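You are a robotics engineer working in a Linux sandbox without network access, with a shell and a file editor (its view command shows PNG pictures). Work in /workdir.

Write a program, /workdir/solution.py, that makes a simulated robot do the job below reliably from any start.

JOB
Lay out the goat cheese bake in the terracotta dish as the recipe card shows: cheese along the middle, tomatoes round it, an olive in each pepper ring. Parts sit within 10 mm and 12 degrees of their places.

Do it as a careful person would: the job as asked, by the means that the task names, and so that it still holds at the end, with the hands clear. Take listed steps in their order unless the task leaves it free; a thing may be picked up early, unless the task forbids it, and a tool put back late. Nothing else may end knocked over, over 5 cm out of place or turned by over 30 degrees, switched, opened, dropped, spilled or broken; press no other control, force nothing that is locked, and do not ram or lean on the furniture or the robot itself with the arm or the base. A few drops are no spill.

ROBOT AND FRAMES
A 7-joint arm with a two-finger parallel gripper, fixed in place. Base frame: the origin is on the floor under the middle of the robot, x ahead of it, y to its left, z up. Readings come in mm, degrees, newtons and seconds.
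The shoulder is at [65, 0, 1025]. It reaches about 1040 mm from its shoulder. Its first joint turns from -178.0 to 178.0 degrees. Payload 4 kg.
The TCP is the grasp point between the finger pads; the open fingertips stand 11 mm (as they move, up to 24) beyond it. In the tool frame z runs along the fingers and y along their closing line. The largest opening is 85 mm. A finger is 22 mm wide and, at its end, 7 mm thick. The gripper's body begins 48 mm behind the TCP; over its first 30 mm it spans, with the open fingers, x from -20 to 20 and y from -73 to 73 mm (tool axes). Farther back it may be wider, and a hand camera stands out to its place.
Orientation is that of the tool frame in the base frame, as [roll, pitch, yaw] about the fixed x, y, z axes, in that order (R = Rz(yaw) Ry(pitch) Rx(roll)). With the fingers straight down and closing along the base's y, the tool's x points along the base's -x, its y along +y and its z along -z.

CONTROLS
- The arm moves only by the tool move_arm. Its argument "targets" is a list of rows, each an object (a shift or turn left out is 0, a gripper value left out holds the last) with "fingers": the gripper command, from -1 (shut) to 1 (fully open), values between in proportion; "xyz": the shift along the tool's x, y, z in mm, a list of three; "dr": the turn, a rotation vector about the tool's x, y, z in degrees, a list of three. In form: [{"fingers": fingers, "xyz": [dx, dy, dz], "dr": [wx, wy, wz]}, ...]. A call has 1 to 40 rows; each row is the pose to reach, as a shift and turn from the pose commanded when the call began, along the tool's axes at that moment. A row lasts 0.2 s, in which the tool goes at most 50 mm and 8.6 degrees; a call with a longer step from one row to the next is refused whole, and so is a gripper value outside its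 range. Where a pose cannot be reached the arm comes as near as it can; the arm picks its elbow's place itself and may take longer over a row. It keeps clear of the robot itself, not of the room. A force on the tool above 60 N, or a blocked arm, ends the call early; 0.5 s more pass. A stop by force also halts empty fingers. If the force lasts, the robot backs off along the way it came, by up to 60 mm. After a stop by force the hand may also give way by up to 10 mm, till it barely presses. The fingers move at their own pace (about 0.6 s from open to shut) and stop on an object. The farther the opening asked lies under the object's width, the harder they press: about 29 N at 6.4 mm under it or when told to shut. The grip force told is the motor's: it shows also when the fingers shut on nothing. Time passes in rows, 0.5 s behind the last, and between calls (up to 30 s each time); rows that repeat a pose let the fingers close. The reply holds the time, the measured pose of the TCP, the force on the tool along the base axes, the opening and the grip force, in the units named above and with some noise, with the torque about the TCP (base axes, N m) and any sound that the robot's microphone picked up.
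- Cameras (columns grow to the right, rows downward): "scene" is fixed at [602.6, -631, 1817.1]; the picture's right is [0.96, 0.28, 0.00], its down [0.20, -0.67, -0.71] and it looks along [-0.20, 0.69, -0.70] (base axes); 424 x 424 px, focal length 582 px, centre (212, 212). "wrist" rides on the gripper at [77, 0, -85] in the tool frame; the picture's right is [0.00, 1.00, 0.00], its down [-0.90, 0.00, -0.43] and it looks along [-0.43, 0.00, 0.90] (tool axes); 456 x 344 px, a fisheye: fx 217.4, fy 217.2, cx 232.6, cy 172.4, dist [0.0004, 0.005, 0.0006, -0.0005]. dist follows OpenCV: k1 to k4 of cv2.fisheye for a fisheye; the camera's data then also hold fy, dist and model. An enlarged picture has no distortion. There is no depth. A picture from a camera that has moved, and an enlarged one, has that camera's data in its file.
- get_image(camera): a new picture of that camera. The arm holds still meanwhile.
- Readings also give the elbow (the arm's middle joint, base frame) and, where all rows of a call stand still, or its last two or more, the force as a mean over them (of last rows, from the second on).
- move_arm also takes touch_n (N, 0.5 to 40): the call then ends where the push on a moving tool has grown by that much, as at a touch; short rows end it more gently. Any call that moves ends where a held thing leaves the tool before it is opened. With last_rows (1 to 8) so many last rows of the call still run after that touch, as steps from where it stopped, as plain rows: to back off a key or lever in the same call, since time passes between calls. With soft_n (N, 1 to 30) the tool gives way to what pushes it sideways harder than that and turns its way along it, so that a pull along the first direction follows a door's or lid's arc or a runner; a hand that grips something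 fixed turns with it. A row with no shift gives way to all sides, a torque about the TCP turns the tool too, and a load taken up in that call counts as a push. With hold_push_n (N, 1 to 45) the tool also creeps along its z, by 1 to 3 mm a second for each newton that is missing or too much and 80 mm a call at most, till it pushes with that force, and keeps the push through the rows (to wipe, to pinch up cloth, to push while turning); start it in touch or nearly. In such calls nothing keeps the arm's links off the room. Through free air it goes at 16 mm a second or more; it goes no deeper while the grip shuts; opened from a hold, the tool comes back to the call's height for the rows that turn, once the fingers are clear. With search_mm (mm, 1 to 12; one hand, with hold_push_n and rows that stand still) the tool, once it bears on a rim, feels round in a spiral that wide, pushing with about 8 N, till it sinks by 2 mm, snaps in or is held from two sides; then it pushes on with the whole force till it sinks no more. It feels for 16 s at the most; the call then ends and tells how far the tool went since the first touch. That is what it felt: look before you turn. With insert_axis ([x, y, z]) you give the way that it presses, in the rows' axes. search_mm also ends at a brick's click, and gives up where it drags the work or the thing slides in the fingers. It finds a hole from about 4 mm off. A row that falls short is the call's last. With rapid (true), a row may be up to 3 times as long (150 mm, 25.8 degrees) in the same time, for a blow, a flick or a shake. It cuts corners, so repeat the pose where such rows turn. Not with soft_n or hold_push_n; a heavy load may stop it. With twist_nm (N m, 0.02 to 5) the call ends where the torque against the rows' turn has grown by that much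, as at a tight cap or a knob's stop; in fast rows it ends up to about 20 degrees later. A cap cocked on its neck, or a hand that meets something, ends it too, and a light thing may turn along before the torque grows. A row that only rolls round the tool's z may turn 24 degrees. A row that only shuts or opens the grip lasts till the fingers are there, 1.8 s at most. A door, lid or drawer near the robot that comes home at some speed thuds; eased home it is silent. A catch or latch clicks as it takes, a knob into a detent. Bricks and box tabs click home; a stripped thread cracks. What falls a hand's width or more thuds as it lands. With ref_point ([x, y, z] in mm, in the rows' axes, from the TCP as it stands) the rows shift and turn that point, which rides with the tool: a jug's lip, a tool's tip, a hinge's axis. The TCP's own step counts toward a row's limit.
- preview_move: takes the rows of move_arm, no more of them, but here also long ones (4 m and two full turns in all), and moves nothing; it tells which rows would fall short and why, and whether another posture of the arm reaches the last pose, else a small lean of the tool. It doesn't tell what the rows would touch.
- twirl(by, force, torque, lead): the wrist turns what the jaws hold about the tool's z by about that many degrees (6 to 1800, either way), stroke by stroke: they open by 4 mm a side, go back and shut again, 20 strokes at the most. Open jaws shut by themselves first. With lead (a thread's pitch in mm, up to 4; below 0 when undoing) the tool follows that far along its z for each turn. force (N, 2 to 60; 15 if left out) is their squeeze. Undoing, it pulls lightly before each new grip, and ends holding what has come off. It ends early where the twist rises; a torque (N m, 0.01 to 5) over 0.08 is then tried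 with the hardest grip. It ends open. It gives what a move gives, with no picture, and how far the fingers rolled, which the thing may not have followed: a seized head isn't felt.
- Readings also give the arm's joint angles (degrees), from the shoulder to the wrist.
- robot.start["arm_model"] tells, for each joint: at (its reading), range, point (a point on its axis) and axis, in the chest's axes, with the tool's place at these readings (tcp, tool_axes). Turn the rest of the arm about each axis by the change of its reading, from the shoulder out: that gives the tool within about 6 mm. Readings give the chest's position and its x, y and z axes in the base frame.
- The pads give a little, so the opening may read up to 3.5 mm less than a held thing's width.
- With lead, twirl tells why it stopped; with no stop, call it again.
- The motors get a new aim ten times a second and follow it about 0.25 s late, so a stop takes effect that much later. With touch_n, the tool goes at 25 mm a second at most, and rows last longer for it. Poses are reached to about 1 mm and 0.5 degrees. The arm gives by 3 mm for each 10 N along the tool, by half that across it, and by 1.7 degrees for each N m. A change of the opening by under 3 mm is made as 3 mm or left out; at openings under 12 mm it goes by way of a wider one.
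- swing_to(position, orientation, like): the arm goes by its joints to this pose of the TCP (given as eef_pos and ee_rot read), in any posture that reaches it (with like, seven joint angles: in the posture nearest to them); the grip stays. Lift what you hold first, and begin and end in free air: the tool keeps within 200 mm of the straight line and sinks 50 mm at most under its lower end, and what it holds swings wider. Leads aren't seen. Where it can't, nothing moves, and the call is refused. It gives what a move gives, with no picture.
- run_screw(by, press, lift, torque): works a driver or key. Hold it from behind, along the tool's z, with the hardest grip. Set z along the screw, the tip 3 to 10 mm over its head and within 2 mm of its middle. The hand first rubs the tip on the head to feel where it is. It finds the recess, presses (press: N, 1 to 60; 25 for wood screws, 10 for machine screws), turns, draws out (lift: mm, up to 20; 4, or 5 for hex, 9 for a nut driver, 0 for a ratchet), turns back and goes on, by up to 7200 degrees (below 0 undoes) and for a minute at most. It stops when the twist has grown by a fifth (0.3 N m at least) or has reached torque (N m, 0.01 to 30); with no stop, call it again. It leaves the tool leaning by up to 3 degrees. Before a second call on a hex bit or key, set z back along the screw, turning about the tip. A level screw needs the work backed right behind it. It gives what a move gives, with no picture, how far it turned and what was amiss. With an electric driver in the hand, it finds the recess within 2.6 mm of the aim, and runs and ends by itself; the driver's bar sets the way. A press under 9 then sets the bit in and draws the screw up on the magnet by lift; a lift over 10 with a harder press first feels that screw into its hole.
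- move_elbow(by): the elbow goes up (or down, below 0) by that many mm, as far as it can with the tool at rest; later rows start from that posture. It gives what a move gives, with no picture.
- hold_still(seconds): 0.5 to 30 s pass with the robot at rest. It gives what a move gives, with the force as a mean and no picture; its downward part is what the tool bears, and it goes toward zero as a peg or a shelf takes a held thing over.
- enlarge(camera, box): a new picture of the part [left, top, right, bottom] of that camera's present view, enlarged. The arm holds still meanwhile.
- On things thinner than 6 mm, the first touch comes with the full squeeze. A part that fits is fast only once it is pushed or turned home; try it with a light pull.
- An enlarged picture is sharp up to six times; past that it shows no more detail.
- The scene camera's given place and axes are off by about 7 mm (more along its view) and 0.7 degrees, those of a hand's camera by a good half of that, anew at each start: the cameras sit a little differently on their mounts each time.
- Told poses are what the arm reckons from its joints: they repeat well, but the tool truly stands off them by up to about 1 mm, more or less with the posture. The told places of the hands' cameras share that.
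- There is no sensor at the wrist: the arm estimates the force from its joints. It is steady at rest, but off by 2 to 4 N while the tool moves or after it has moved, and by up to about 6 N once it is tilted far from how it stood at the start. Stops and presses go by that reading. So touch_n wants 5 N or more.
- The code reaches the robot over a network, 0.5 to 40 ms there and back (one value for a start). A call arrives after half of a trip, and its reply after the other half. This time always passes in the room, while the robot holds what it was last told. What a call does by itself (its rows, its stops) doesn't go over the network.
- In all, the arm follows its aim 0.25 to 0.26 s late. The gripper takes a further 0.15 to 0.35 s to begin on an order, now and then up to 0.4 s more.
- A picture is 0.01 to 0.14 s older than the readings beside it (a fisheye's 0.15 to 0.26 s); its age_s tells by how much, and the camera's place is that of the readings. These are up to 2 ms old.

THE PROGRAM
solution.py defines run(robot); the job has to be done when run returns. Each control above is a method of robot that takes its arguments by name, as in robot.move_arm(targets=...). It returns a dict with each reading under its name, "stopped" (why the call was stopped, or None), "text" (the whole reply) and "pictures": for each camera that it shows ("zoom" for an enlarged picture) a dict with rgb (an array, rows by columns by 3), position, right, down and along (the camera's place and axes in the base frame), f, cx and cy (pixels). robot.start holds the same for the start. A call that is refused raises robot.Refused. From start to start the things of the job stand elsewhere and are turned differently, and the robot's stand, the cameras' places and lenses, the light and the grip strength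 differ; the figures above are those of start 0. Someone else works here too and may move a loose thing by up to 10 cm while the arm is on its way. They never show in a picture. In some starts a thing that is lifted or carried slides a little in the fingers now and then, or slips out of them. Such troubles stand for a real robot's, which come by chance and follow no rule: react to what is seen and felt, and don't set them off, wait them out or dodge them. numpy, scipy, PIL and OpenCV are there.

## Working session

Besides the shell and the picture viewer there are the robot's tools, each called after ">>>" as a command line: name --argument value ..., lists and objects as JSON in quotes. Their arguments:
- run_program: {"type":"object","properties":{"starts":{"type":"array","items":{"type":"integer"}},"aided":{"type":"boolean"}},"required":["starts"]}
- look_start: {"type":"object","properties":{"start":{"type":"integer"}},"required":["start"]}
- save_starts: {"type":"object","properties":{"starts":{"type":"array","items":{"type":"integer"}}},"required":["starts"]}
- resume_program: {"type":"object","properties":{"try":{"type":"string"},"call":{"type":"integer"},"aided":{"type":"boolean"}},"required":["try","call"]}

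Start 0 reads:
clock: 0.0
eef_pos: [-30.9, 375.5, 1056.1]
ee_rot: [-180.0, -0.1, 179.9]
contact_force: [0.0, 0.0, 0.0]
moment: [0.0, 0.0, 0.0]
opening: 85.2
gripper_force: 0.1
joint angles: [85.4, 12.3, -22.4, 91.7, 4.8, 76.8, 71.5]
elbow: [73.1, 87.1, 1436.1]
chest position: [-0.0, 0.2, 1025.0]
chest axes: [[1.0, -0.0002, 0.0], [0.0002, 1.0, 0.0], [0.0, 0.0, 1.0]]
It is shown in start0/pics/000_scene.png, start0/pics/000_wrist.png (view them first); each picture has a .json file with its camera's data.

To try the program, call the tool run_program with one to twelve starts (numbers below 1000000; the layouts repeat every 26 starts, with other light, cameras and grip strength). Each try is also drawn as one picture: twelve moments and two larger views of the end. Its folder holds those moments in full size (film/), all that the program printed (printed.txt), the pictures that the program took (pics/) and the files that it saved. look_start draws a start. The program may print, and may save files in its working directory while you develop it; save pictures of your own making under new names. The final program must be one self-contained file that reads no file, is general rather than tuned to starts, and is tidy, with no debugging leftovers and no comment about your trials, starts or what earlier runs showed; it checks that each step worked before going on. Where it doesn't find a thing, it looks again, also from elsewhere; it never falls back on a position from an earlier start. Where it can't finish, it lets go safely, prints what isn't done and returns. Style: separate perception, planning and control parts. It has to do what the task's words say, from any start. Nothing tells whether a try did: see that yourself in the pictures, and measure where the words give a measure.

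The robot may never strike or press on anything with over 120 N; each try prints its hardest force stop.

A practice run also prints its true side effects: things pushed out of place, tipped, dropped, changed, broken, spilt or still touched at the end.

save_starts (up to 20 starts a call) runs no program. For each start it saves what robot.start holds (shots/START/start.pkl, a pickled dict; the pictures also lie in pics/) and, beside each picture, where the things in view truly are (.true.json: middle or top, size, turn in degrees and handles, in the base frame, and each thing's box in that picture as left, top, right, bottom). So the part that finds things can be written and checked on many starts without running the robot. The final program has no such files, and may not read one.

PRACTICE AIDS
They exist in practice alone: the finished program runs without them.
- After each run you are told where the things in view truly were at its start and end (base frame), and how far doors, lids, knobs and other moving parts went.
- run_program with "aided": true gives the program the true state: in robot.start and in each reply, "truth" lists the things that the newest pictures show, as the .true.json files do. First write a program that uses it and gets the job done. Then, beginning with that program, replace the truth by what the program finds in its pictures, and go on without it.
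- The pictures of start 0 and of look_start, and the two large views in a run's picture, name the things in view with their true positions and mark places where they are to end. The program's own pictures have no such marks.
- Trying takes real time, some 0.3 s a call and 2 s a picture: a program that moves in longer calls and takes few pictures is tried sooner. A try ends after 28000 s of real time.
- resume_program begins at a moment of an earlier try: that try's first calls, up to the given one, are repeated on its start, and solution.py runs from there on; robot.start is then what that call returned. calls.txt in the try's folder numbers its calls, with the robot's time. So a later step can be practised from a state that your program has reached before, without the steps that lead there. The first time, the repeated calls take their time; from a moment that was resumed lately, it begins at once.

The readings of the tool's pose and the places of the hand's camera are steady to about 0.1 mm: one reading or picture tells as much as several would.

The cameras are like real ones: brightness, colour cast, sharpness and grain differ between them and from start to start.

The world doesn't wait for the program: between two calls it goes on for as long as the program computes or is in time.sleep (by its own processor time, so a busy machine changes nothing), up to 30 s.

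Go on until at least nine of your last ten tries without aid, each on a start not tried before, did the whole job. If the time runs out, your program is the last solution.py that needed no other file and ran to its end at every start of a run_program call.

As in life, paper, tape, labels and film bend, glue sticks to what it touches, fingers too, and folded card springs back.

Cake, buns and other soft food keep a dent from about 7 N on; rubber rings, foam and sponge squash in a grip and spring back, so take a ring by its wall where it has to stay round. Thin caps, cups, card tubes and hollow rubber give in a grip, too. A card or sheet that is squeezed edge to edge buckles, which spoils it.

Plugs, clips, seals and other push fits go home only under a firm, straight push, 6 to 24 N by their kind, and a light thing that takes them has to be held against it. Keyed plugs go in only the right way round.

```bash
cd /workdir; ls -laR . | head -50; cat start0/pics/*.json; nproc; python3 --version
```

```text
.:
total 16
drwxr-xr-x  4 agent agent 4096 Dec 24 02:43 .
drwxr-xr-x 22 root  root  4096 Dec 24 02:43 ..
drwxr-xr-x  2 agent agent 4096 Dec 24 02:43 pics
drwxr-xr-x  3 agent agent 4096 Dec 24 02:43 start0

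./pics:
total 8
drwxr-xr-x 2 agent agent 4096 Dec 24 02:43 .
drwxr-xr-x 4 agent agent 4096 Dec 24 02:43 ..

./start0:
total 12
drwxr-xr-x 3 agent agent 4096 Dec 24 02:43 .
drwxr-xr-x 4 agent agent 4096 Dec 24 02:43 ..
drwxr-xr-x 2 agent agent 4096 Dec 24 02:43 pics

./start0/pics:
total 552
drwxr-xr-x 2 agent agent   4096 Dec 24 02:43 .
drwxr-xr-x 3 agent agent   4096 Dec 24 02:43 ..
-rw-r--r-- 1 agent agent    196 Jan  1  1970 000_scene.json
-rw-r--r-- 1 agent agent 307072 Jan  1  1970 000_scene.png
-rw-r--r-- 1 agent agent    267 Jan  1  1970 000_wrist.json
-rw-r--r-- 1 agent agent 240433 Jan  1  1970 000_wrist.png
{"position": [602.6, -631.0, 1817.1], "right": [0.9588, 0.2842, 0.0], "down": [0.1987, -0.6704, -0.7149], "along": [-0.2032, 0.6854, -0.6992], "f": 582.5, "cx": 212.0, "cy": 212.0, "age_s": 0.057}{"position": [-107.1, 375.2, 1141.1], "right": [0.002, 1.0, 0.0023], "down": [0.9029, -0.0028, 0.4297], "along": [0.4297, 0.0012, -0.9029], "f": 217.4, "cx": 232.6, "cy": 172.4, "fy": 217.2, "dist": [0.0004, 0.005, 0.0006, -0.0005], "model": "fisheye", "age_s": 0.23}2
Python 3.13.15
```

View /workdir/start0/pics/000_scene.png

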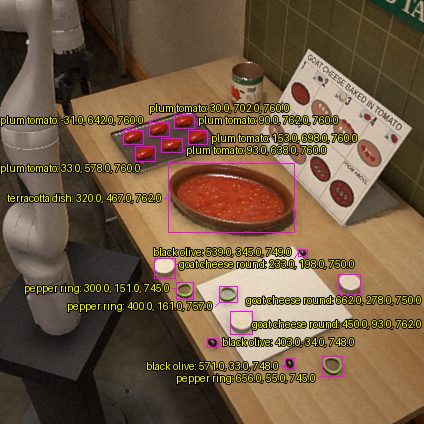

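View /workdir/start0/pics/000_wrist.png

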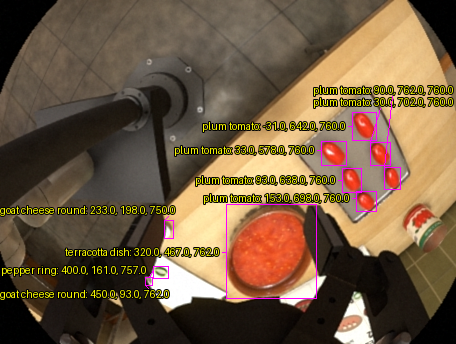

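>>> save_starts --starts '[0,1,2,3,4,5,6,7,8,9,10,11,12]'

```text
shots/0: start.pkl, pics/000_scene.true.json, pics/000_wrist.true.json
shots/1: start.pkl, pics/000_scene.true.json, pics/000_wrist.true.json
shots/2: start.pkl, pics/000_scene.true.json, pics/000_wrist.true.json
shots/3: start.pkl, pics/000_scene.true.json, pics/000_wrist.true.json
shots/4: start.pkl, pics/000_scene.true.json, pics/000_wrist.true.json
shots/5: start.pkl, pics/000_scene.true.json, pics/000_wrist.true.json
shots/6: start.pkl, pics/000_scene.true.json, pics/000_wrist.true.json
shots/7: start.pkl, pics/000_scene.true.json, pics/000_wrist.true.json
shots/8: start.pkl, pics/000_scene.true.json, pics/000_wrist.true.json
shots/9: start.pkl, pics/000_scene.true.json, pics/000_wrist.true.json
shots/10: start.pkl, pics/000_scene.true.json, pics/000_wrist.true.json
shots/11: start.pkl, pics/000_scene.true.json, pics/000_wrist.true.json
shots/12: start.pkl, pics/000_scene.true.json, pics/000_wrist.true.json
```

>>> look_start --start 1

```text
clock: 0.0
eef_pos: [493.8, 227.3, 984.5]
ee_rot: [180.0, 0.0, 180.0]
contact_force: [0.0, 0.0, 0.0]
moment: [0.0, 0.0, 0.0]
opening: 85.2
gripper_force: 0.0
joint angles: [7.6, 31.2, -33.0, 81.2, 17.2, 72.5, 138.2]
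elbow: [273.9, 21.9, 1386.0]
chest position: [0.1, 0.1, 1024.6]
chest axes: [[1.0, -0.0002, 0.0], [0.0002, 1.0, 0.0], [0.0, 0.0, 1.0]]
pictures: runs/002_start1/pics/000_scene.png, runs/002_start1/pics/000_wrist.png
```

```bash
cd /workdir; cat shots/0/pics/000_scene.true.json; echo; python3 -c "
import pickle
d=pickle.load(open('shots/0/start.pkl','rb'))
for k,v in d.items():
    if k!='pictures': print(k,':',v)
for k,v in d['pictures'].items(): print(k,{a:(b if a!='rgb' else b.shape) for a,b in v.items()})
"; pip list 2>/dev/null
```

```text
{"time_s": 0.0, "things": [{"name": "terracotta dish", "centre": [320.0, 467.0, 762.0], "size": [341.0, 218.0, 43.0], "yaw": -2.0, "tilt": 0, "foot_top_z": [740.0, 783.0], "box": [168, 163, 294, 232]}, {"name": "plum tomato", "centre": [-31.0, 642.0, 760.0], "size": [63.0, 39.0, 33.0], "yaw": 48.0, "tilt": 0, "foot_top_z": [744.0, 777.0], "box": [123, 130, 143, 144]}, {"name": "plum tomato", "centre": [33.0, 578.0, 760.0], "size": [63.0, 39.0, 33.0], "yaw": 54.0, "tilt": 0, "foot_top_z": [744.0, 777.0], "box": [135, 146, 155, 161]}, {"name": "plum tomato", "centre": [30.0, 702.0, 760.0], "size": [63.0, 39.0, 33.0], "yaw": 51.0, "tilt": 0, "foot_top_z": [744.0, 777.0], "box": [149, 122, 169, 136]}, {"name": "plum tomato", "centre": [93.0, 638.0, 760.0], "size": [63.0, 39.0, 33.0], "yaw": 38.0, "tilt": 0, "foot_top_z": [744.0, 777.0], "box": [161, 138, 182, 152]}, {"name": "plum tomato", "centre": [90.0, 762.0, 760.0], "size": [63.0, 39.0, 33.0], "yaw": 40.0, "tilt": 0, "foot_top_z": [744.0, 777.0], "box": [174, 115, 194, 128]}, {"name": "plum tomato", "centre": [153.0, 698.0, 760.0], "size": [63.0, 39.0, 33.0], "yaw": 54.0, "tilt": 0, "foot_top_z": [744.0, 777.0], "box": [188, 130, 207, 144]}, {"name": "goat cheese round", "centre":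 [662.0, 278.0, 750.0], "size": [48.0, 48.0, 20.0], "yaw": 77.0, "tilt": 0, "foot_top_z": [740.0, 760.0], "box": [338, 274, 360, 294]}, {"name": "pepper ring", "centre": [656.0, 55.0, 745.0], "size": [41.0, 41.0, 10.0], "yaw": 20.0, "tilt": 0, "foot_top_z": [740.0, 750.0], "box": [322, 356, 342, 376]}, {"name": "black olive", "centre": [571.0, 33.0, 748.0], "size": [23.0, 18.0, 17.0], "yaw": -62.0, "tilt": 125, "foot_top_z": [734.0, 763.0], "box": [285, 358, 294, 369]}, {"name": "goat cheese round", "centre": [233.0, 198.0, 750.0], "size": [48.0, 48.0, 20.0], "yaw": 47.0, "tilt": 0, "foot_top_z": [740.0, 760.0], "box": [154, 258, 175, 278]}, {"name": "pepper ring", "centre": [300.0, 151.0, 745.0], "size": [41.0, 41.0, 10.0], "yaw": -64.0, "tilt": 0, "foot_top_z": [740.0, 750.0], "box": [176, 282, 193, 299]}, {"name": "black olive", "centre": [403.0, 34.0, 748.0], "size": [23.0, 18.0, 17.0], "yaw": 169.0, "tilt": 0, "foot_top_z": [740.0, 757.0], "box": [207, 338, 218, 347]}, {"name": "goat cheese round", "centre": [450.0, 93.0, 762.0], "size": [48.0, 48.0, 20.0], "yaw": -122.0, "tilt": 0, "foot_top_z": [752.0, 772.0], "box": [230, 311, 252, 334]}, {"name": "pepper ring", "centre": [400.0, 161.0, 757.0], "size": [41.0, 41.0, 10.0], "yaw": -20.0, "tilt": 0, "foot_top_z": [752.0, 762.0], "box": [219, 286, 237, 302]}, {"name": "black olive", "centre": [539.0, 345.0, 749.0], "size": [23.0, 18.0, 17.0], "yaw": -11.0, "tilt": 19, "foot_top_z": [738.0, 760.0], "box": [298, 249, 307, 256]}]}
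stopped : None
text : clock: 0.0
eef_pos: [-30.9, 375.5, 1056.1]
ee_rot: [-180.0, -0.1, 179.9]
contact_force: [0.0, 0.0, 0.0]
moment: [0.0, 0.0, 0.0]
opening: 85.2
gripper_force: 0.1
joint angles: [85.4, 12.3, -22.4, 91.7, 4.8, 76.8, 71.5]
elbow: [73.1, 87.1, 1436.1]
chest position: [-0.0, 0.2, 1025.0]
chest axes: [[1.0, -0.0002, 0.0], [0.0002, 1.0, 0.0], [0.0, 0.0, 1.0]]
clock : 0.0
eef_pos : [-30.9, 375.5, 1056.1]
ee_rot : [-180.0, -0.1, 179.9]
contact_force : [0.0, 0.0, 0.0]
moment : [0.0, 0.0, 0.0]
opening : 85.2
gripper_force : 0.1
joint angles : [85.4, 12.3, -22.4, 91.7, 4.8, 76.8, 71.5]
elbow : [73.1, 87.1, 1436.1]
chest position : [-0.0, 0.2, 1025.0]
chest axes : [[1.0, -0.0002, 0.0], [0.0002, 1.0, 0.0], [0.0, 0.0, 1.0]]
arm_model : {'at': [85.41, 12.33, -22.44, 91.73, 4.76, 76.84, 71.48], 'range': [[-175.0, 175.0], [-126.0, 126.0], [-175.0, 175.0], [2.0, 145.0], [-175.0, 175.0], [-117.0, 117.0], [-175.0, 175.0]], 'point': [[60.0, 0.0, -128.4], [65.4, -0.4, 0.0], [75.3, 43.8, 205.5], [72.8, 86.7, 411.6], [2.4, 277.4, 364.8], [-30.4, 375.2, 340.8], [-30.8, 375.2, 173.4]], 'axis': [[0.0, 0.0, 1.0], [-0.9968, 0.0799, 0.0], [-0.0171, -0.2129, -0.9769], [-0.9511, -0.2979, 0.0815], [0.3087, -0.9237, 0.2267], [-0.9485, -0.3168, 0.0007], [0.001, -0.0008, 1.0]], 'slides': [False, False, False, False, False, False, False], 'tcp': [-30.9, 375.3, 31.3], 'tool_axes': [[-1.0, 0.001, 0.001], [0.001, 1.0, 0.0008], [-0.001, 0.0008, -1.0]]}
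scene {'position': array([ 602.6, -631. , 1817.1]), 'right': array([0.9588, 0.2842, 0.    ]), 'down': array([ 0.1987, -0.6704, -0.7149]), 'along': array([-0.2032,  0.6854, -0.6992]), 'f': 582.5, 'cx': 212.0, 'cy': 212.0, 'age_s': 0.057, 'rgb': (424, 424, 3)}
wrist {'position': array([-107.1,  375.2, 1141.1]), 'right': array([0.002 , 1.    , 0.0023]), 'down': array([ 0.9029, -0.0028,  0.4297]), 'along': array([ 0.4297,  0.0012, -0.9029]), 'f': 217.4, 'cx': 232.6, 'cy': 172.4, 'fy': 217.2, 'dist': array([ 0.0004,  0.005 ,  0.0006, -0.0005]), 'model': 'fisheye', 'age_s': 0.23, 'rgb': (344, 456, 3)}
```

View /workdir/runs/002_start1/pics/000_scene.png

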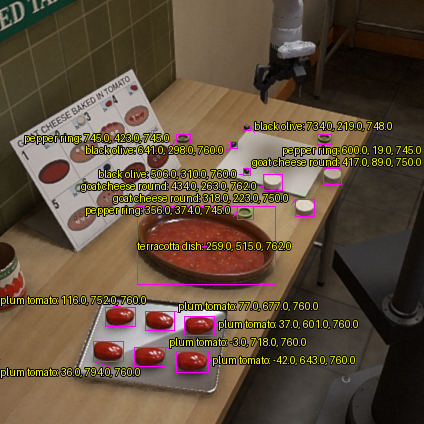

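>>> save_starts --starts '[13,14,15,16,17,18,19,20,21,22,23,24,25]'

```text
shots/13: start.pkl, pics/000_scene.true.json, pics/000_wrist.true.json
shots/14: start.pkl, pics/000_scene.true.json, pics/000_wrist.true.json
shots/15: start.pkl, pics/000_scene.true.json, pics/000_wrist.true.json
shots/16: start.pkl, pics/000_scene.true.json, pics/000_wrist.true.json
shots/17: start.pkl, pics/000_scene.true.json, pics/000_wrist.true.json
shots/18: start.pkl, pics/000_scene.true.json, pics/000_wrist.true.json
shots/19: start.pkl, pics/000_scene.true.json, pics/000_wrist.true.json
shots/20: start.pkl, pics/000_scene.true.json, pics/000_wrist.true.json
shots/21: start.pkl, pics/000_scene.true.json, pics/000_wrist.true.json
shots/22: start.pkl, pics/000_scene.true.json, pics/000_wrist.true.json
shots/23: start.pkl, pics/000_scene.true.json, pics/000_wrist.true.json
shots/24: start.pkl, pics/000_scene.true.json, pics/000_wrist.true.json
shots/25: start.pkl, pics/000_scene.true.json, pics/000_wrist.true.json
```

```bash
cd /workdir; mkdir -p dev view; cat > dev/mont.py <<'E'
import pickle,numpy as np
from PIL import Image,ImageDraw
for name,rng in (('a',range(0,12)),('b',range(12,24)),('c',range(24,26))):
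    M=Image.new('RGB',(424*4,424*3))
    for i,s in enumerate(rng):
        d=pickle.load(open(f'shots/{s}/start.pkl','rb'))
        im=Image.fromarray(d['pictures']['scene']['rgb']); ImageDraw.Draw(im).text((3,3),str(s),fill='yellow')
        M.paste(im,(i%4*424,i//4*424))
    M.save(f'view/m_{name}.png')
import json
for s in range(26):
    d=pickle.load(open(f'shots/{s}/start.pkl','rb'))
    t=json.load(open(f'shots/{s}/pics/000_scene.true.json'))['things']
    from collections import Counter
    di=[x for x in t if 'dish' in x['name']][0]
    p=d['pictures']['scene']
    print(s,d['eef_pos'],d['ee_rot'][2],d['chest position'],p['position'],p['f'],di['centre'],di['size'],di['yaw'],di['foot_top_z'],list(Counter(x['name'].split()[-1] for x in t).items()))
E
python3 dev/mont.py
```

```text
0 [-30.9, 375.5, 1056.1] 179.9 [-0.0, 0.2, 1025.0] [ 602.6 -631.  1817.1] 582.5 [320.0, 467.0, 762.0] [341.0, 218.0, 43.0] -2.0 [740.0, 783.0] [('dish', 1), ('tomato', 6), ('round', 3), ('ring', 3), ('olive', 3)]
1 [493.8, 227.3, 984.5] 180.0 [0.1, 0.1, 1024.6] [-691.4  817.7 1717.7] 582.5 [259.0, 515.0, 762.0] [341.0, 218.0, 43.0] 48.0 [740.0, 783.0] [('dish', 1), ('tomato', 6), ('round', 3), ('ring', 3), ('olive', 3)]
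2 [330.6, 319.6, 1080.7] 179.9 [-0.1, 0.2, 1024.7] [ 493.7 -397.6 1510.6] 425.3 [352.0, 500.0, 762.0] [341.0, 218.0, 43.0] 136.0 [740.0, 783.0] [('dish', 1), ('tomato', 6), ('round', 3), ('ring', 3), ('olive', 3)]
3 [302.4, 346.2, 1016.0] 180.0 [0.1, -0.1, 1024.8] [ 418.4 -890.3 1564.4] 582.5 [370.0, 382.0, 762.0] [341.0, 218.0, 43.0] -44.0 [740.0, 783.0] [('dish', 1), ('tomato', 6), ('round', 3), ('ring', 3), ('olive', 3)]
4 [361.5, 336.7, 1008.9] 180.0 [0.2, -0.0, 1024.8] [ 652.7 -689.8 1753.1] 582.5 [375.0, 366.0, 762.0] [341.0, 218.0, 43.0] -41.0 [740.0, 783.0] [('dish', 1), ('tomato', 6), ('round', 3), ('ring', 3), ('olive', 3)]
5 [298.9, 416.9, 992.4] -180.0 [-0.1, -0.1, 1024.6] [ 629.4 -516.2 1385.4] 438.9 [317.0, 329.0, 762.0] [341.0, 218.0, 43.0] 149.0 [740.0, 783.0] [('dish', 1), ('tomato', 6), ('round', 3), ('ring', 3), ('olive', 3)]
6 [57.2, 372.0, 1087.5] 179.9 [0.1, 0.1, 1024.7] [ 697.8 -452.6 1531.4] 421.9 [443.0, 419.0, 762.0] [341.0, 218.0, 43.0] 56.0 [740.0, 783.0] [('dish', 1), ('tomato', 6), ('round', 3), ('ring', 3), ('olive', 3)]
7 [414.3, 199.1, 1058.2] 180.0 [0.2, -0.0, 1024.7] [-224.1  580.  1726.3] 415.4 [337.0, 441.0, 762.0] [341.0, 218.0, 43.0] -123.0 [740.0, 783.0] [('dish', 1), ('tomato', 6), ('round', 3), ('ring', 3), ('olive', 3)]
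8 [476.3, 163.2, 999.7] -179.9 [0.0, -0.0, 1024.7] [-573.   485.2 1869. ] 582.5 [360.0, 432.0, 762.0] [341.0, 218.0, 43.0] -56.0 [740.0, 783.0] [('dish', 1), ('tomato', 6), ('round', 3), ('ring', 3), ('olive', 3)]
9 [239.3, 392.9, 1067.4] -180.0 [0.1, -0.0, 1024.8] [ 396.  -526.  1527.9] 457.4 [356.0, 266.0, 762.0] [341.0, 218.0, 43.0] -118.0 [740.0, 783.0] [('dish', 1), ('tomato', 6), ('round', 3), ('ring', 3), ('olive', 3)]
10 [271.8, 371.1, 1042.2] -180.0 [0.0, 0.1, 1024.8] [ 663.6 -415.9 1428.8] 441.1 [407.0, 503.0, 762.0] [341.0, 218.0, 43.0] -49.0 [740.0, 783.0] [('dish', 1), ('tomato', 6), ('round', 3), ('ring', 3), ('olive', 3)]
11 [166.5, 467.7, 995.1] 180.0 [0.2, 0.1, 1024.8] [ 822.9 -455.3 1413.9] 415.3 [386.0, 403.0, 762.0] [341.0, 218.0, 43.0] -44.0 [740.0, 783.0] [('dish', 1), ('tomato', 6), ('round', 3), ('ring', 3), ('olive', 3)]
12 [459.8, 1.9, 1044.7] 179.9 [-0.0, -0.1, 1025.1] [ 148.8 -786.4 1475. ] 392.8 [491.0, 81.0, 762.0] [341.0, 218.0, 43.0] 180.0 [740.0, 783.0] [('dish', 1), ('tomato', 6), ('round', 3), ('ring', 3), ('olive', 3)]
13 [10.0, 459.2, 1051.3] 179.9 [-0.0, -0.0, 1024.7] [ 886.8 -375.3 1428.9] 411.1 [349.0, 433.0, 762.0] [341.0, 218.0, 43.0] -51.0 [740.0, 783.0] [('dish', 1), ('tomato', 6), ('round', 3), ('ring', 3), ('olive', 3)]
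14 [427.7, -168.9, 1072.9] 179.9 [0.1, -0.1, 1024.7] [ -56.2 -531.8 1603.9] 430.0 [496.0, 82.0, 762.0] [341.0, 218.0, 43.0] -89.0 [740.0, 783.0] [('dish', 1), ('tomato', 6), ('round', 3), ('ring', 3), ('olive', 3)]
15 [121.4, 421.4, 1033.7] 179.9 [0.0, 0.1, 1024.8] [ 560.2 -595.8 1400.1] 459.6 [410.0, 368.0, 762.0] [341.0, 218.0, 43.0] -40.0 [740.0, 783.0] [('dish', 1), ('tomato', 6), ('round', 3), ('ring', 3), ('olive', 3)]
16 [515.3, 173.2, 1002.8] 179.9 [-0.0, 0.1, 1024.8] [ 406.2 -538.5 1490.2] 466.0 [333.0, 388.0, 762.0] [341.0, 218.0, 43.0] -44.0 [740.0, 783.0] [('dish', 1), ('tomato', 6), ('round', 3), ('ring', 3), ('olive', 3)]
17 [115.5, 444.7, 1068.7] -180.0 [0.0, -0.1, 1024.9] [ 786.1 -373.  1456.3] 400.6 [309.0, 413.0, 762.0] [341.0, 218.0, 43.0] -46.0 [740.0, 783.0] [('dish', 1), ('tomato', 6), ('round', 3), ('ring', 3), ('olive', 3)]
18 [347.5, 300.9, 1037.3] 180.0 [0.1, -0.0, 1024.8] [ 736.6 -506.3 1371.6] 413.2 [356.0, 357.0, 762.0] [341.0, 218.0, 43.0] -45.0 [740.0, 783.0] [('dish', 1), ('tomato', 6), ('round', 3), ('ring', 3), ('olive', 3)]
19 [476.6, 261.5, 985.5] -179.9 [-0.1, 0.1, 1024.8] [ 646.7 -484.6 1529.9] 420.9 [362.0, 333.0, 762.0] [341.0, 218.0, 43.0] 21.0 [740.0, 783.0] [('dish', 1), ('tomato', 6), ('round', 3), ('ring', 3), ('olive', 3)]
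20 [230.9, 397.5, 1092.1] 180.0 [0.1, 0.0, 1025.0] [ 605.7 -275.3 1563.2] 462.3 [447.0, 507.0, 762.0] [341.0, 218.0, 43.0] -49.0 [740.0, 783.0] [('dish', 1), ('tomato', 6), ('round', 3), ('ring', 3), ('olive', 3)]
21 [-5.4, 438.9, 1060.6] 179.8 [0.0, -0.1, 1024.9] [ 640.9 -423.7 1450.2] 419.8 [271.0, 444.0, 762.0] [341.0, 218.0, 43.0] 47.0 [740.0, 783.0] [('dish', 1), ('tomato', 6), ('round', 3), ('ring', 3), ('olive', 3)]
22 [415.2, 164.7, 1068.9] 179.9 [0.1, -0.1, 1024.7] [-592.8  598.3 1759. ] 582.5 [342.0, 258.0, 762.0] [341.0, 218.0, 43.0] 133.0 [740.0, 783.0] [('dish', 1), ('tomato', 6), ('round', 3), ('ring', 3), ('olive', 3)]
23 [230.0, 398.3, 995.8] -180.0 [0.0, 0.0, 1024.8] [ 627.  -346.  1546.3] 401.5 [352.0, 397.0, 762.0] [341.0, 218.0, 43.0] 61.0 [740.0, 783.0] [('dish', 1), ('tomato', 6), ('round', 3), ('ring', 3), ('olive', 3)]
24 [360.8, 260.8, 1058.6] -180.0 [-0.1, 0.1, 1024.8] [ 929.  -400.5 1393.5] 428.3 [442.0, 421.0, 762.0] [341.0, 218.0, 43.0] 59.0 [740.0, 783.0] [('dish', 1), ('tomato', 6), ('round', 3), ('ring', 3), ('olive', 3)]
25 [449.0, 306.4, 1030.7] -180.0 [-0.1, -0.1, 1024.8] [ 614.  -898.7 1565.8] 582.5 [358.0, 360.0, 762.0] [341.0, 218.0, 43.0] -128.0 [740.0, 783.0] [('dish', 1), ('tomato', 6), ('round', 3), ('ring', 3), ('olive', 3)]
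```

View /workdir/view/m_a.png

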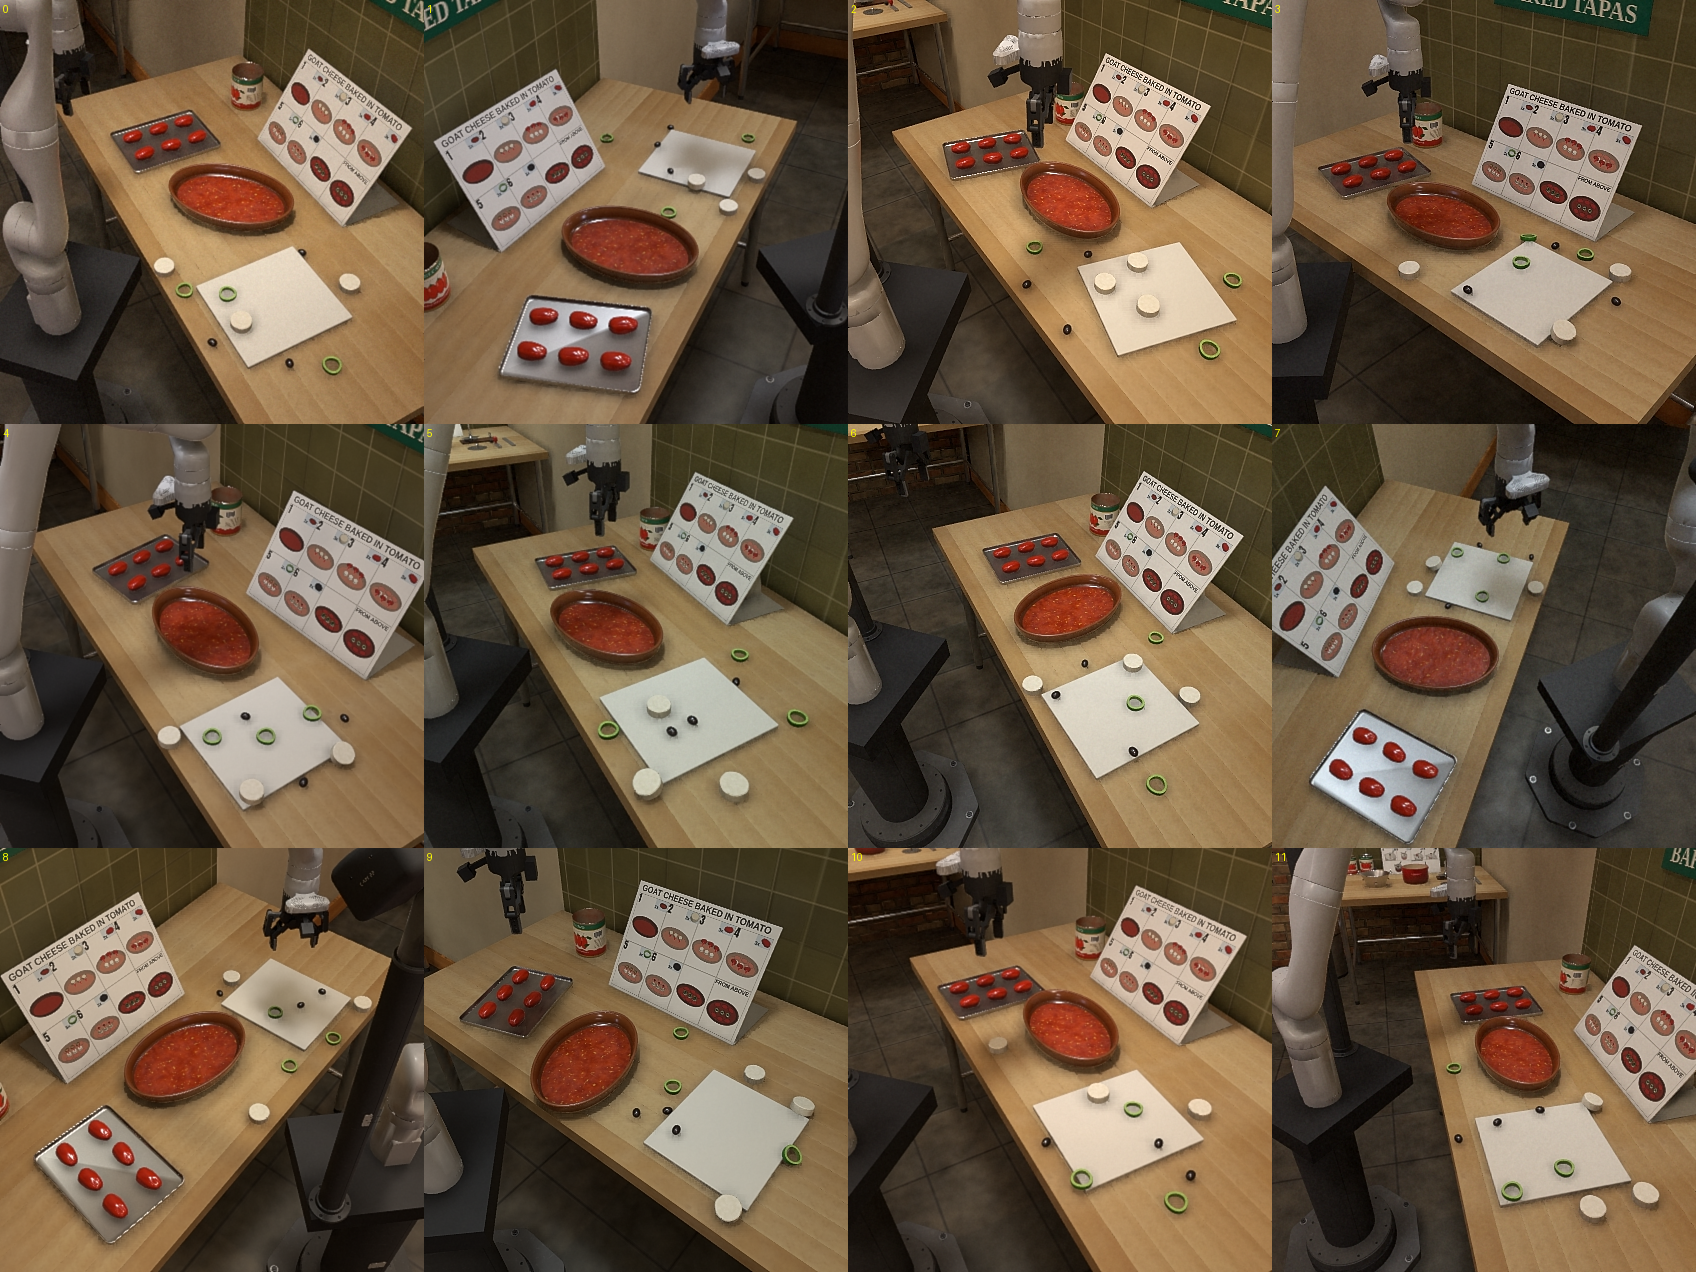

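View /workdir/view/m_b.png

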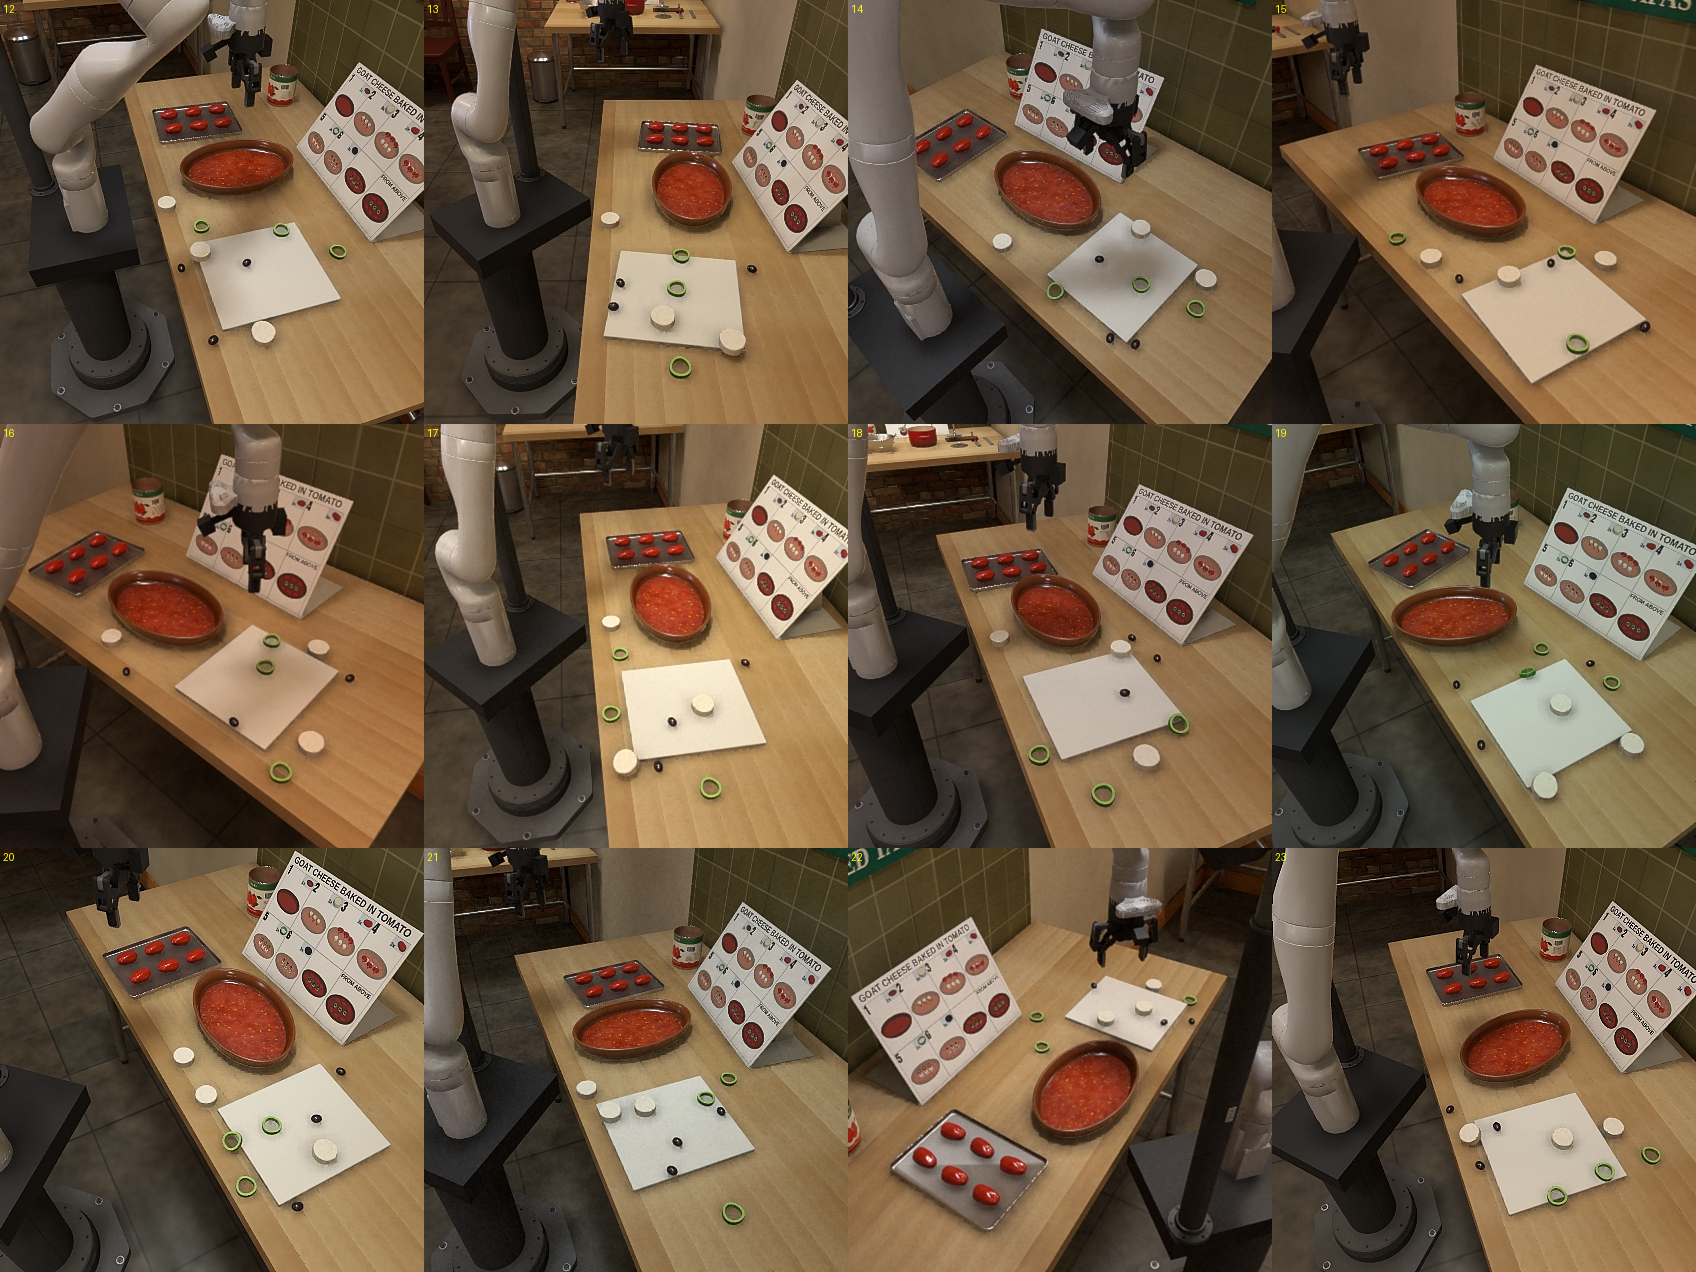

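```bash
cd /workdir; cat > solution.py <<'E'
import numpy as np, pickle
def run(robot):
    out=[]
    for box in ([1465-1272,78,1650-1272,78+185],[1470-1272,85,1560-1272,175],[1555-1272,110,1645-1272,200],[1470-1272,135,1560-1272,225],[1530-1272,160,1620-1272,250],[1560-1272,185,1610-1272,235]):
        r=robot.enlarge(camera='scene',box=box)
        print(r['text']); print({k:{a:(b if a!='rgb' else b.shape) for a,b in v.items()} for k,v in r['pictures'].items()})
    r=robot.enlarge(camera='wrist',box=[150,50,330,230])
    print(r['text']); print({k:{a:(b if a!='rgb' else b.shape) for a,b in v.items()} for k,v in r['pictures'].items()})
    r=robot.move_arm(targets=[{'xyz':[0,0,-10]}])
    print(r['text'], r.keys(), r['pictures'].keys())
    r=robot.preview_move(targets=[{'xyz':[0,0,-10]},{'xyz':[-1000,0,-10]}])
    print(r)
E
```

```text
(no output)
```

>>> run_program --starts '[3]' --aided true

```text
start 3: the program ran to its end; ended at 1 s after 9 calls; force stops 0; side effects: none; picture: runs/004_start3/film.png
truly, at the start (base frame, mm): terracotta dish middle [370.0, 382.0, 762.0], turned -44.0 degrees; plum tomato middle [68.0, 653.0, 760.0], turned 34.0 degrees; plum tomato middle [114.0, 575.0, 760.0], turned 40.0 degrees; plum tomato middle [141.0, 696.0, 760.0], turned 37.0 degrees; plum tomato middle [187.0, 618.0, 760.0], turned 24.0 degrees; plum tomato middle [215.0, 739.0, 760.0], turned 26.0 degrees; plum tomato middle [260.0, 662.0, 760.0], turned 40.0 degrees; goat cheese round middle [300.0, 170.0, 750.0], turned 109.0 degrees; pepper ring middle [584.0, 292.0, 752.0], turned 131.0 degrees; black olive middle [646.0, 261.0, 748.0], turned 37.0 degrees; goat cheese round middle [615.0, -45.0, 757.0], turned -70.0 degrees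; pepper ring middle [554.0, 184.0, 757.0], turned 96.0 degrees; black olive middle [431.0, 85.0, 760.0], turned 136.0 degrees; goat cheese round middle [776.0, 148.0, 750.0], turned 149.0 degrees; pepper ring middle [713.0, 226.0, 745.0], turned -80.0 degrees; black olive middle [745.0, 53.0, 748.0], turned -55.0 degrees
truly, at the end (base frame, mm): terracotta dish middle [370.0, 382.0, 762.0], turned -44.0 degrees; plum tomato middle [68.0, 653.0, 760.0], turned 34.0 degrees; plum tomato middle [114.0, 575.0, 760.0], turned 40.0 degrees; plum tomato middle [141.0, 696.0, 760.0], turned 37.0 degrees; plum tomato middle [187.0, 618.0, 760.0], turned 24.0 degrees; plum tomato middle [215.0, 739.0, 760.0], turned 26.0 degrees; plum tomato middle [260.0, 662.0, 760.0], turned 40.0 degrees; goat cheese round middle [300.0, 170.0, 750.0], turned 109.0 degrees; pepper ring middle [584.0, 292.0, 752.0], turned 131.0 degrees; black olive middle [646.0, 261.0, 748.0], turned 37.0 degrees; goat cheese round middle [615.0, -45.0, 757.0], turned -70.0 degrees; pepper ring middle [554.0, 184.0, 757.0], turned 96.0 degrees; black olive middle [431.0, 85.0, 760.0], turned 136.0 degrees; goat cheese round middle [776.0, 148.0, 750.0], turned 149.0 degrees; pepper ring middle [713.0, 226.0, 745.0], turned -80.0 degrees; black olive middle [745.0, 53.0, 748.0], turned -55.0 degrees
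e reaches the last pose from here)', 'would fall short': 'row 2 (row 2: joint 4 at its end (1 is at the shoulder); short by 679.0 mm and 0.0 degrees; no clear posture reaches the last pose from here)', 'truth': [{'name': 'terracotta dish', 'centre': [370.0, 382.0, 762.0], 'size': [341.0, 218.0, 43.0], 'yaw': -44.0, 'tilt': 0, 'foot_top_z': [740.0, 783.0]}, {'name': 'plum tomato', 'centre': [68.0, 653.0, 760.0], 'size': [63.0, 39.0, 33.0], 'yaw': 34.0, 'tilt': 0, 'foot_top_z': [744.0, 777.0]}, {'name': 'plum tomato', 'centre': [114.0, 575.0, 760.0], 'size': [63.0, 39.0, 33.0], 'yaw': 40.0, 'tilt': 0, 'foot_top_z': [744.0, 777.0]}, {'name': 'plum tomato', 'centre': [141.0, 696.0, 760.0], 'size': [63.0, 39.0, 33.0], 'yaw': 37.0, 'tilt': 0, 'foot_top_z': [744.0, 777.0]}, {'name': 'plum tomato', 'centre': [187.0, 618.0, 760.0], 'size': [63.0, 39.0, 33.0], 'yaw': 24.0, 'tilt': 0, 'foot_top_z': [744.0, 777.0]}, {'name': 'plum tomato', 'centre': [215.0, 739.0, 760.0], 'size': [63.0, 39.0, 33.0], 'yaw': 26.0, 'tilt': 0, 'foot_top_z': [744.0, 777.0]}, {'name': 'plum tomato', 'centre': [260.0, 662.0, 760.0], 'size': [63.0, 39.0, 33.0], 'yaw': 40.0, 'tilt': 0, 'foot_top_z': [744.0, 777.0]}, {'name': 'goat cheese round', 'centre': [300.0, 170.0, 750.0], 'size': [48.0, 48.0, 20.0], 'yaw': 109.0, 'tilt': 0, 'foot_top_z': [740.0, 760.0]}, {'name': 'pepper ring', 'centre': [584.0, 292.0, 752.0], 'size': [41.0, 41.0, 10.0], 'yaw': 131.0, 'tilt': 21, 'foot_top_z': [737.0, 767.0]}, {'name': 'black olive', 'centre': [646.0, 261.0, 748.0], 'size': [23.0, 18.0, 17.0], 'yaw': 37.0, 'tilt': 0, 'foot_top_z': [740.0, 757.0]}, {'name': 'goat cheese round', 'centre': [615.0, -45.0, 757.0], 'size': [48.0, 48.0, 20.0], 'yaw': -70.0, 'tilt': 19, 'foot_top_z': [737.0, 776.0]}, {'name': 'pepper ring', 'centre':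 [554.0, 184.0, 757.0], 'size': [41.0, 41.0, 10.0], 'yaw': 96.0, 'tilt': 0, 'foot_top_z': [752.0, 762.0]}, {'name': 'black olive', 'centre': [431.0, 85.0, 760.0], 'size': [23.0, 18.0, 17.0], 'yaw': 136.0, 'tilt': 0, 'foot_top_z': [752.0, 769.0]}, {'name': 'goat cheese round', 'centre': [776.0, 148.0, 750.0], 'size': [48.0, 48.0, 20.0], 'yaw': 149.0, 'tilt': 0, 'foot_top_z': [740.0, 760.0]}, {'name': 'pepper ring', 'centre': [713.0, 226.0, 745.0], 'size': [41.0, 41.0, 10.0], 'yaw': -80.0, 'tilt': 0, 'foot_top_z': [740.0, 750.0]}, {'name': 'black olive', 'centre': [745.0, 53.0, 748.0], 'size': [23.0, 18.0, 17.0], 'yaw': -55.0, 'tilt': 0, 'foot_top_z': [740.0, 757.0]}], 'pictures': {}}
```

```bash
cd /workdir; ls -R runs/004_start3 | head -60; cut -c1-900 runs/004_start3/printed.txt | head -120 | grep -v -E "^(chest|elbow|moment|joint|contact|gripper_f|opening)"
```

```text
runs/004_start3:
calls.txt
film
film.png
pics
printed.txt
solution.py

runs/004_start3/film:
00_0s.png
01_0s.png
02_0s.png
03_0s.png
04_0s.png
05_0s.png
06_1s.png
07_1s.png
08_1s.png
09_1s.png
10_1s.png
11_1s.png

runs/004_start3/pics:
000_scene.json
000_scene.png
000_wrist.json
000_wrist.png
001_zoom.json
001_zoom.png
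002_zoom.json
002_zoom.png
003_zoom.json
003_zoom.png
004_zoom.json
004_zoom.png
005_zoom.json
005_zoom.png
006_zoom.json
006_zoom.png
007_zoom.json
007_zoom.png
2.29 times; it has an f, cx and cy of its own
{'zoom': {'position': array([ 418.4, -890.3, 1564.4]), 'right': array([ 0.9994, -0.0337,  0.    ]), 'down': array([-0.0176, -0.5206, -0.8536]), 'along': array([ 0.0288,  0.8531, -0.5209]), 'f': 1334.9, 'cx': 43.5, 'cy': 307.1, 'age_s': 0.094, 'rgb': (424, 424, 3)}}
4.71 times; it has an f, cx and cy of its own
{'zoom': {'position': array([ 418.4, -890.3, 1564.4]), 'right': array([ 0.9994, -0.0337,  0.    ]), 'down': array([-0.0176, -0.5206, -0.8536]), 'along': array([ 0.0288,  0.8531, -0.5209]), 'f': 2744.1, 'cx': 66.0, 'cy': 598.3, 'age_s': 0.124, 'rgb': (424, 424, 3)}}
4.71 times; it has an f, cx and cy of its own
{'zoom': {'position': array([ 418.4, -890.3, 1564.4]), 'right': array([ 0.9994, -0.0337,  0.    ]), 'down': array([-0.0176, -0.5206, -0.8536]), 'along': array([ 0.0288,  0.8531, -0.5209]), 'f': 2744.1, 'cx': -334.5, 'cy': 480.5, 'age_s': 0.088, 'rgb': (424, 424, 3)}}
4.71 times; it has an f, cx and cy of its own
{'zoom': {'position': array([ 418.4, -890.3, 1564.4]), 'right': array([ 0.9994, -0.0337,  0.    ]), 'down': array([-0.0176, -0.5206, -0.8536]), 'along': array([ 0.0288,  0.8531, -0.5209]), 'f': 2744.1, 'cx': 66.0, 'cy': 362.8, 'age_s': 0.118, 'rgb': (424, 424, 3)}}
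4.71 times; it has an f, cx and cy of its own
{'zoom': {'position': array([ 418.4, -890.3, 1564.4]), 'right': array([ 0.9994, -0.0337,  0.    ]), 'down': array([-0.0176, -0.5206, -0.8536]), 'along': array([ 0.0288,  0.8531, -0.5209]), 'f': 2744.1, 'cx': -216.7, 'cy': 245.0, 'age_s': 0.071, 'rgb': (424, 424, 3)}}
8.48 times; it has an f, cx and cy of its own
{'zoom': {'position': array([ 418.4, -890.3, 1564.4]), 'right': array([ 0.9994, -0.0337,  0.    ]), 'down': array([-0.0176, -0.5206, -0.8536]), 'along': array([ 0.0288,  0.8531, -0.5209]), 'f': 4939.3, 'cx': -644.5, 'cy': 229.0, 'age_s': 0.091, 'rgb': (424, 424, 3)}}
2.11 times; it has an f, cx and cy of its own
{'zoom': {'position': array([ 225.1,  345.7, 1100.9]), 'right': array([1.e-04, 1.e+00, 9.e-04]), 'down': array([ 9.024e-01, -4.000e-04,  4.311e-01]), 'along': array([ 4.311e-01,  7.000e-04, -9.024e-01]), 'f': 458.1, 'cx': 206.4, 'cy': 317.9, 'age_s': 0.203, 'rgb': (456, 456, 3)}}
clock: 0.9
eef_pos: [302.3, 346.2, 1026.3]
ee_rot: [179.9, 0.0, 180.0]
{'stopped': None, 'text': 'would fall short: row 2 (row 2: joint 4 at its end (1 is at the shoulder); short by 679.0 mm and 0.0 degrees; no clear posture reaches the last pose from here)', 'would fall short': 'row 2 (row 2: joint 4 at its end (1 is at the shoulder); short by 679.0 mm and 0.0 degrees; no clear posture reaches the last pose from here)', 'truth': [{'name': 'terracotta dish', 'centre': [370.0, 382.0, 762.0], 'size': [341.0, 218.0, 43.0], 'yaw': -44.0, 'tilt': 0, 'foot_top_z': [740.0, 783.0]}, {'name': 'plum tomato', 'centre': [68.0, 653.0, 760.0], 'size': [63.0, 39.0, 33.0], 'yaw': 34.0, 'tilt': 0, 'foot_top_z': [744.0, 777.0]}, {'name': 'plum tomato', 'centre': [114.0, 575.0, 760.0], 'size': [63.0, 39.0, 33.0], 'yaw': 40.0, 'tilt': 0, 'foot_top_z': [744.0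, 777.0]}, {'name': 'plum tomato', 'centre': [141.0, 696.0, 760.0], 'size': [63.0, 39.0, 33.0], 'yaw': 37.0, 'tilt': 0, '
```

```bash
cd /workdir; cat > dev/tile.py <<'E'
import sys
from PIL import Image
out=sys.argv[1]; cols=int(sys.argv[2]); sc=float(sys.argv[3]); fs=sys.argv[4:]
ims=[Image.open(f).convert('RGB') for f in fs]
ims=[i.resize((int(i.width*sc),int(i.height*sc)),Image.LANCZOS) for i in ims]
w=max(i.width for i in ims);h=max(i.height for i in ims)
M=Image.new('RGB',(w*cols,h*((len(ims)+cols-1)//cols)))
for k,i in enumerate(ims): M.paste(i,(k%cols*w,k//cols*h))
M.save(out)
E
python3 dev/tile.py view/a.png 3 1.4 runs/004_start3/pics/00[1-6]_zoom.png
```

```text
(no output)
```

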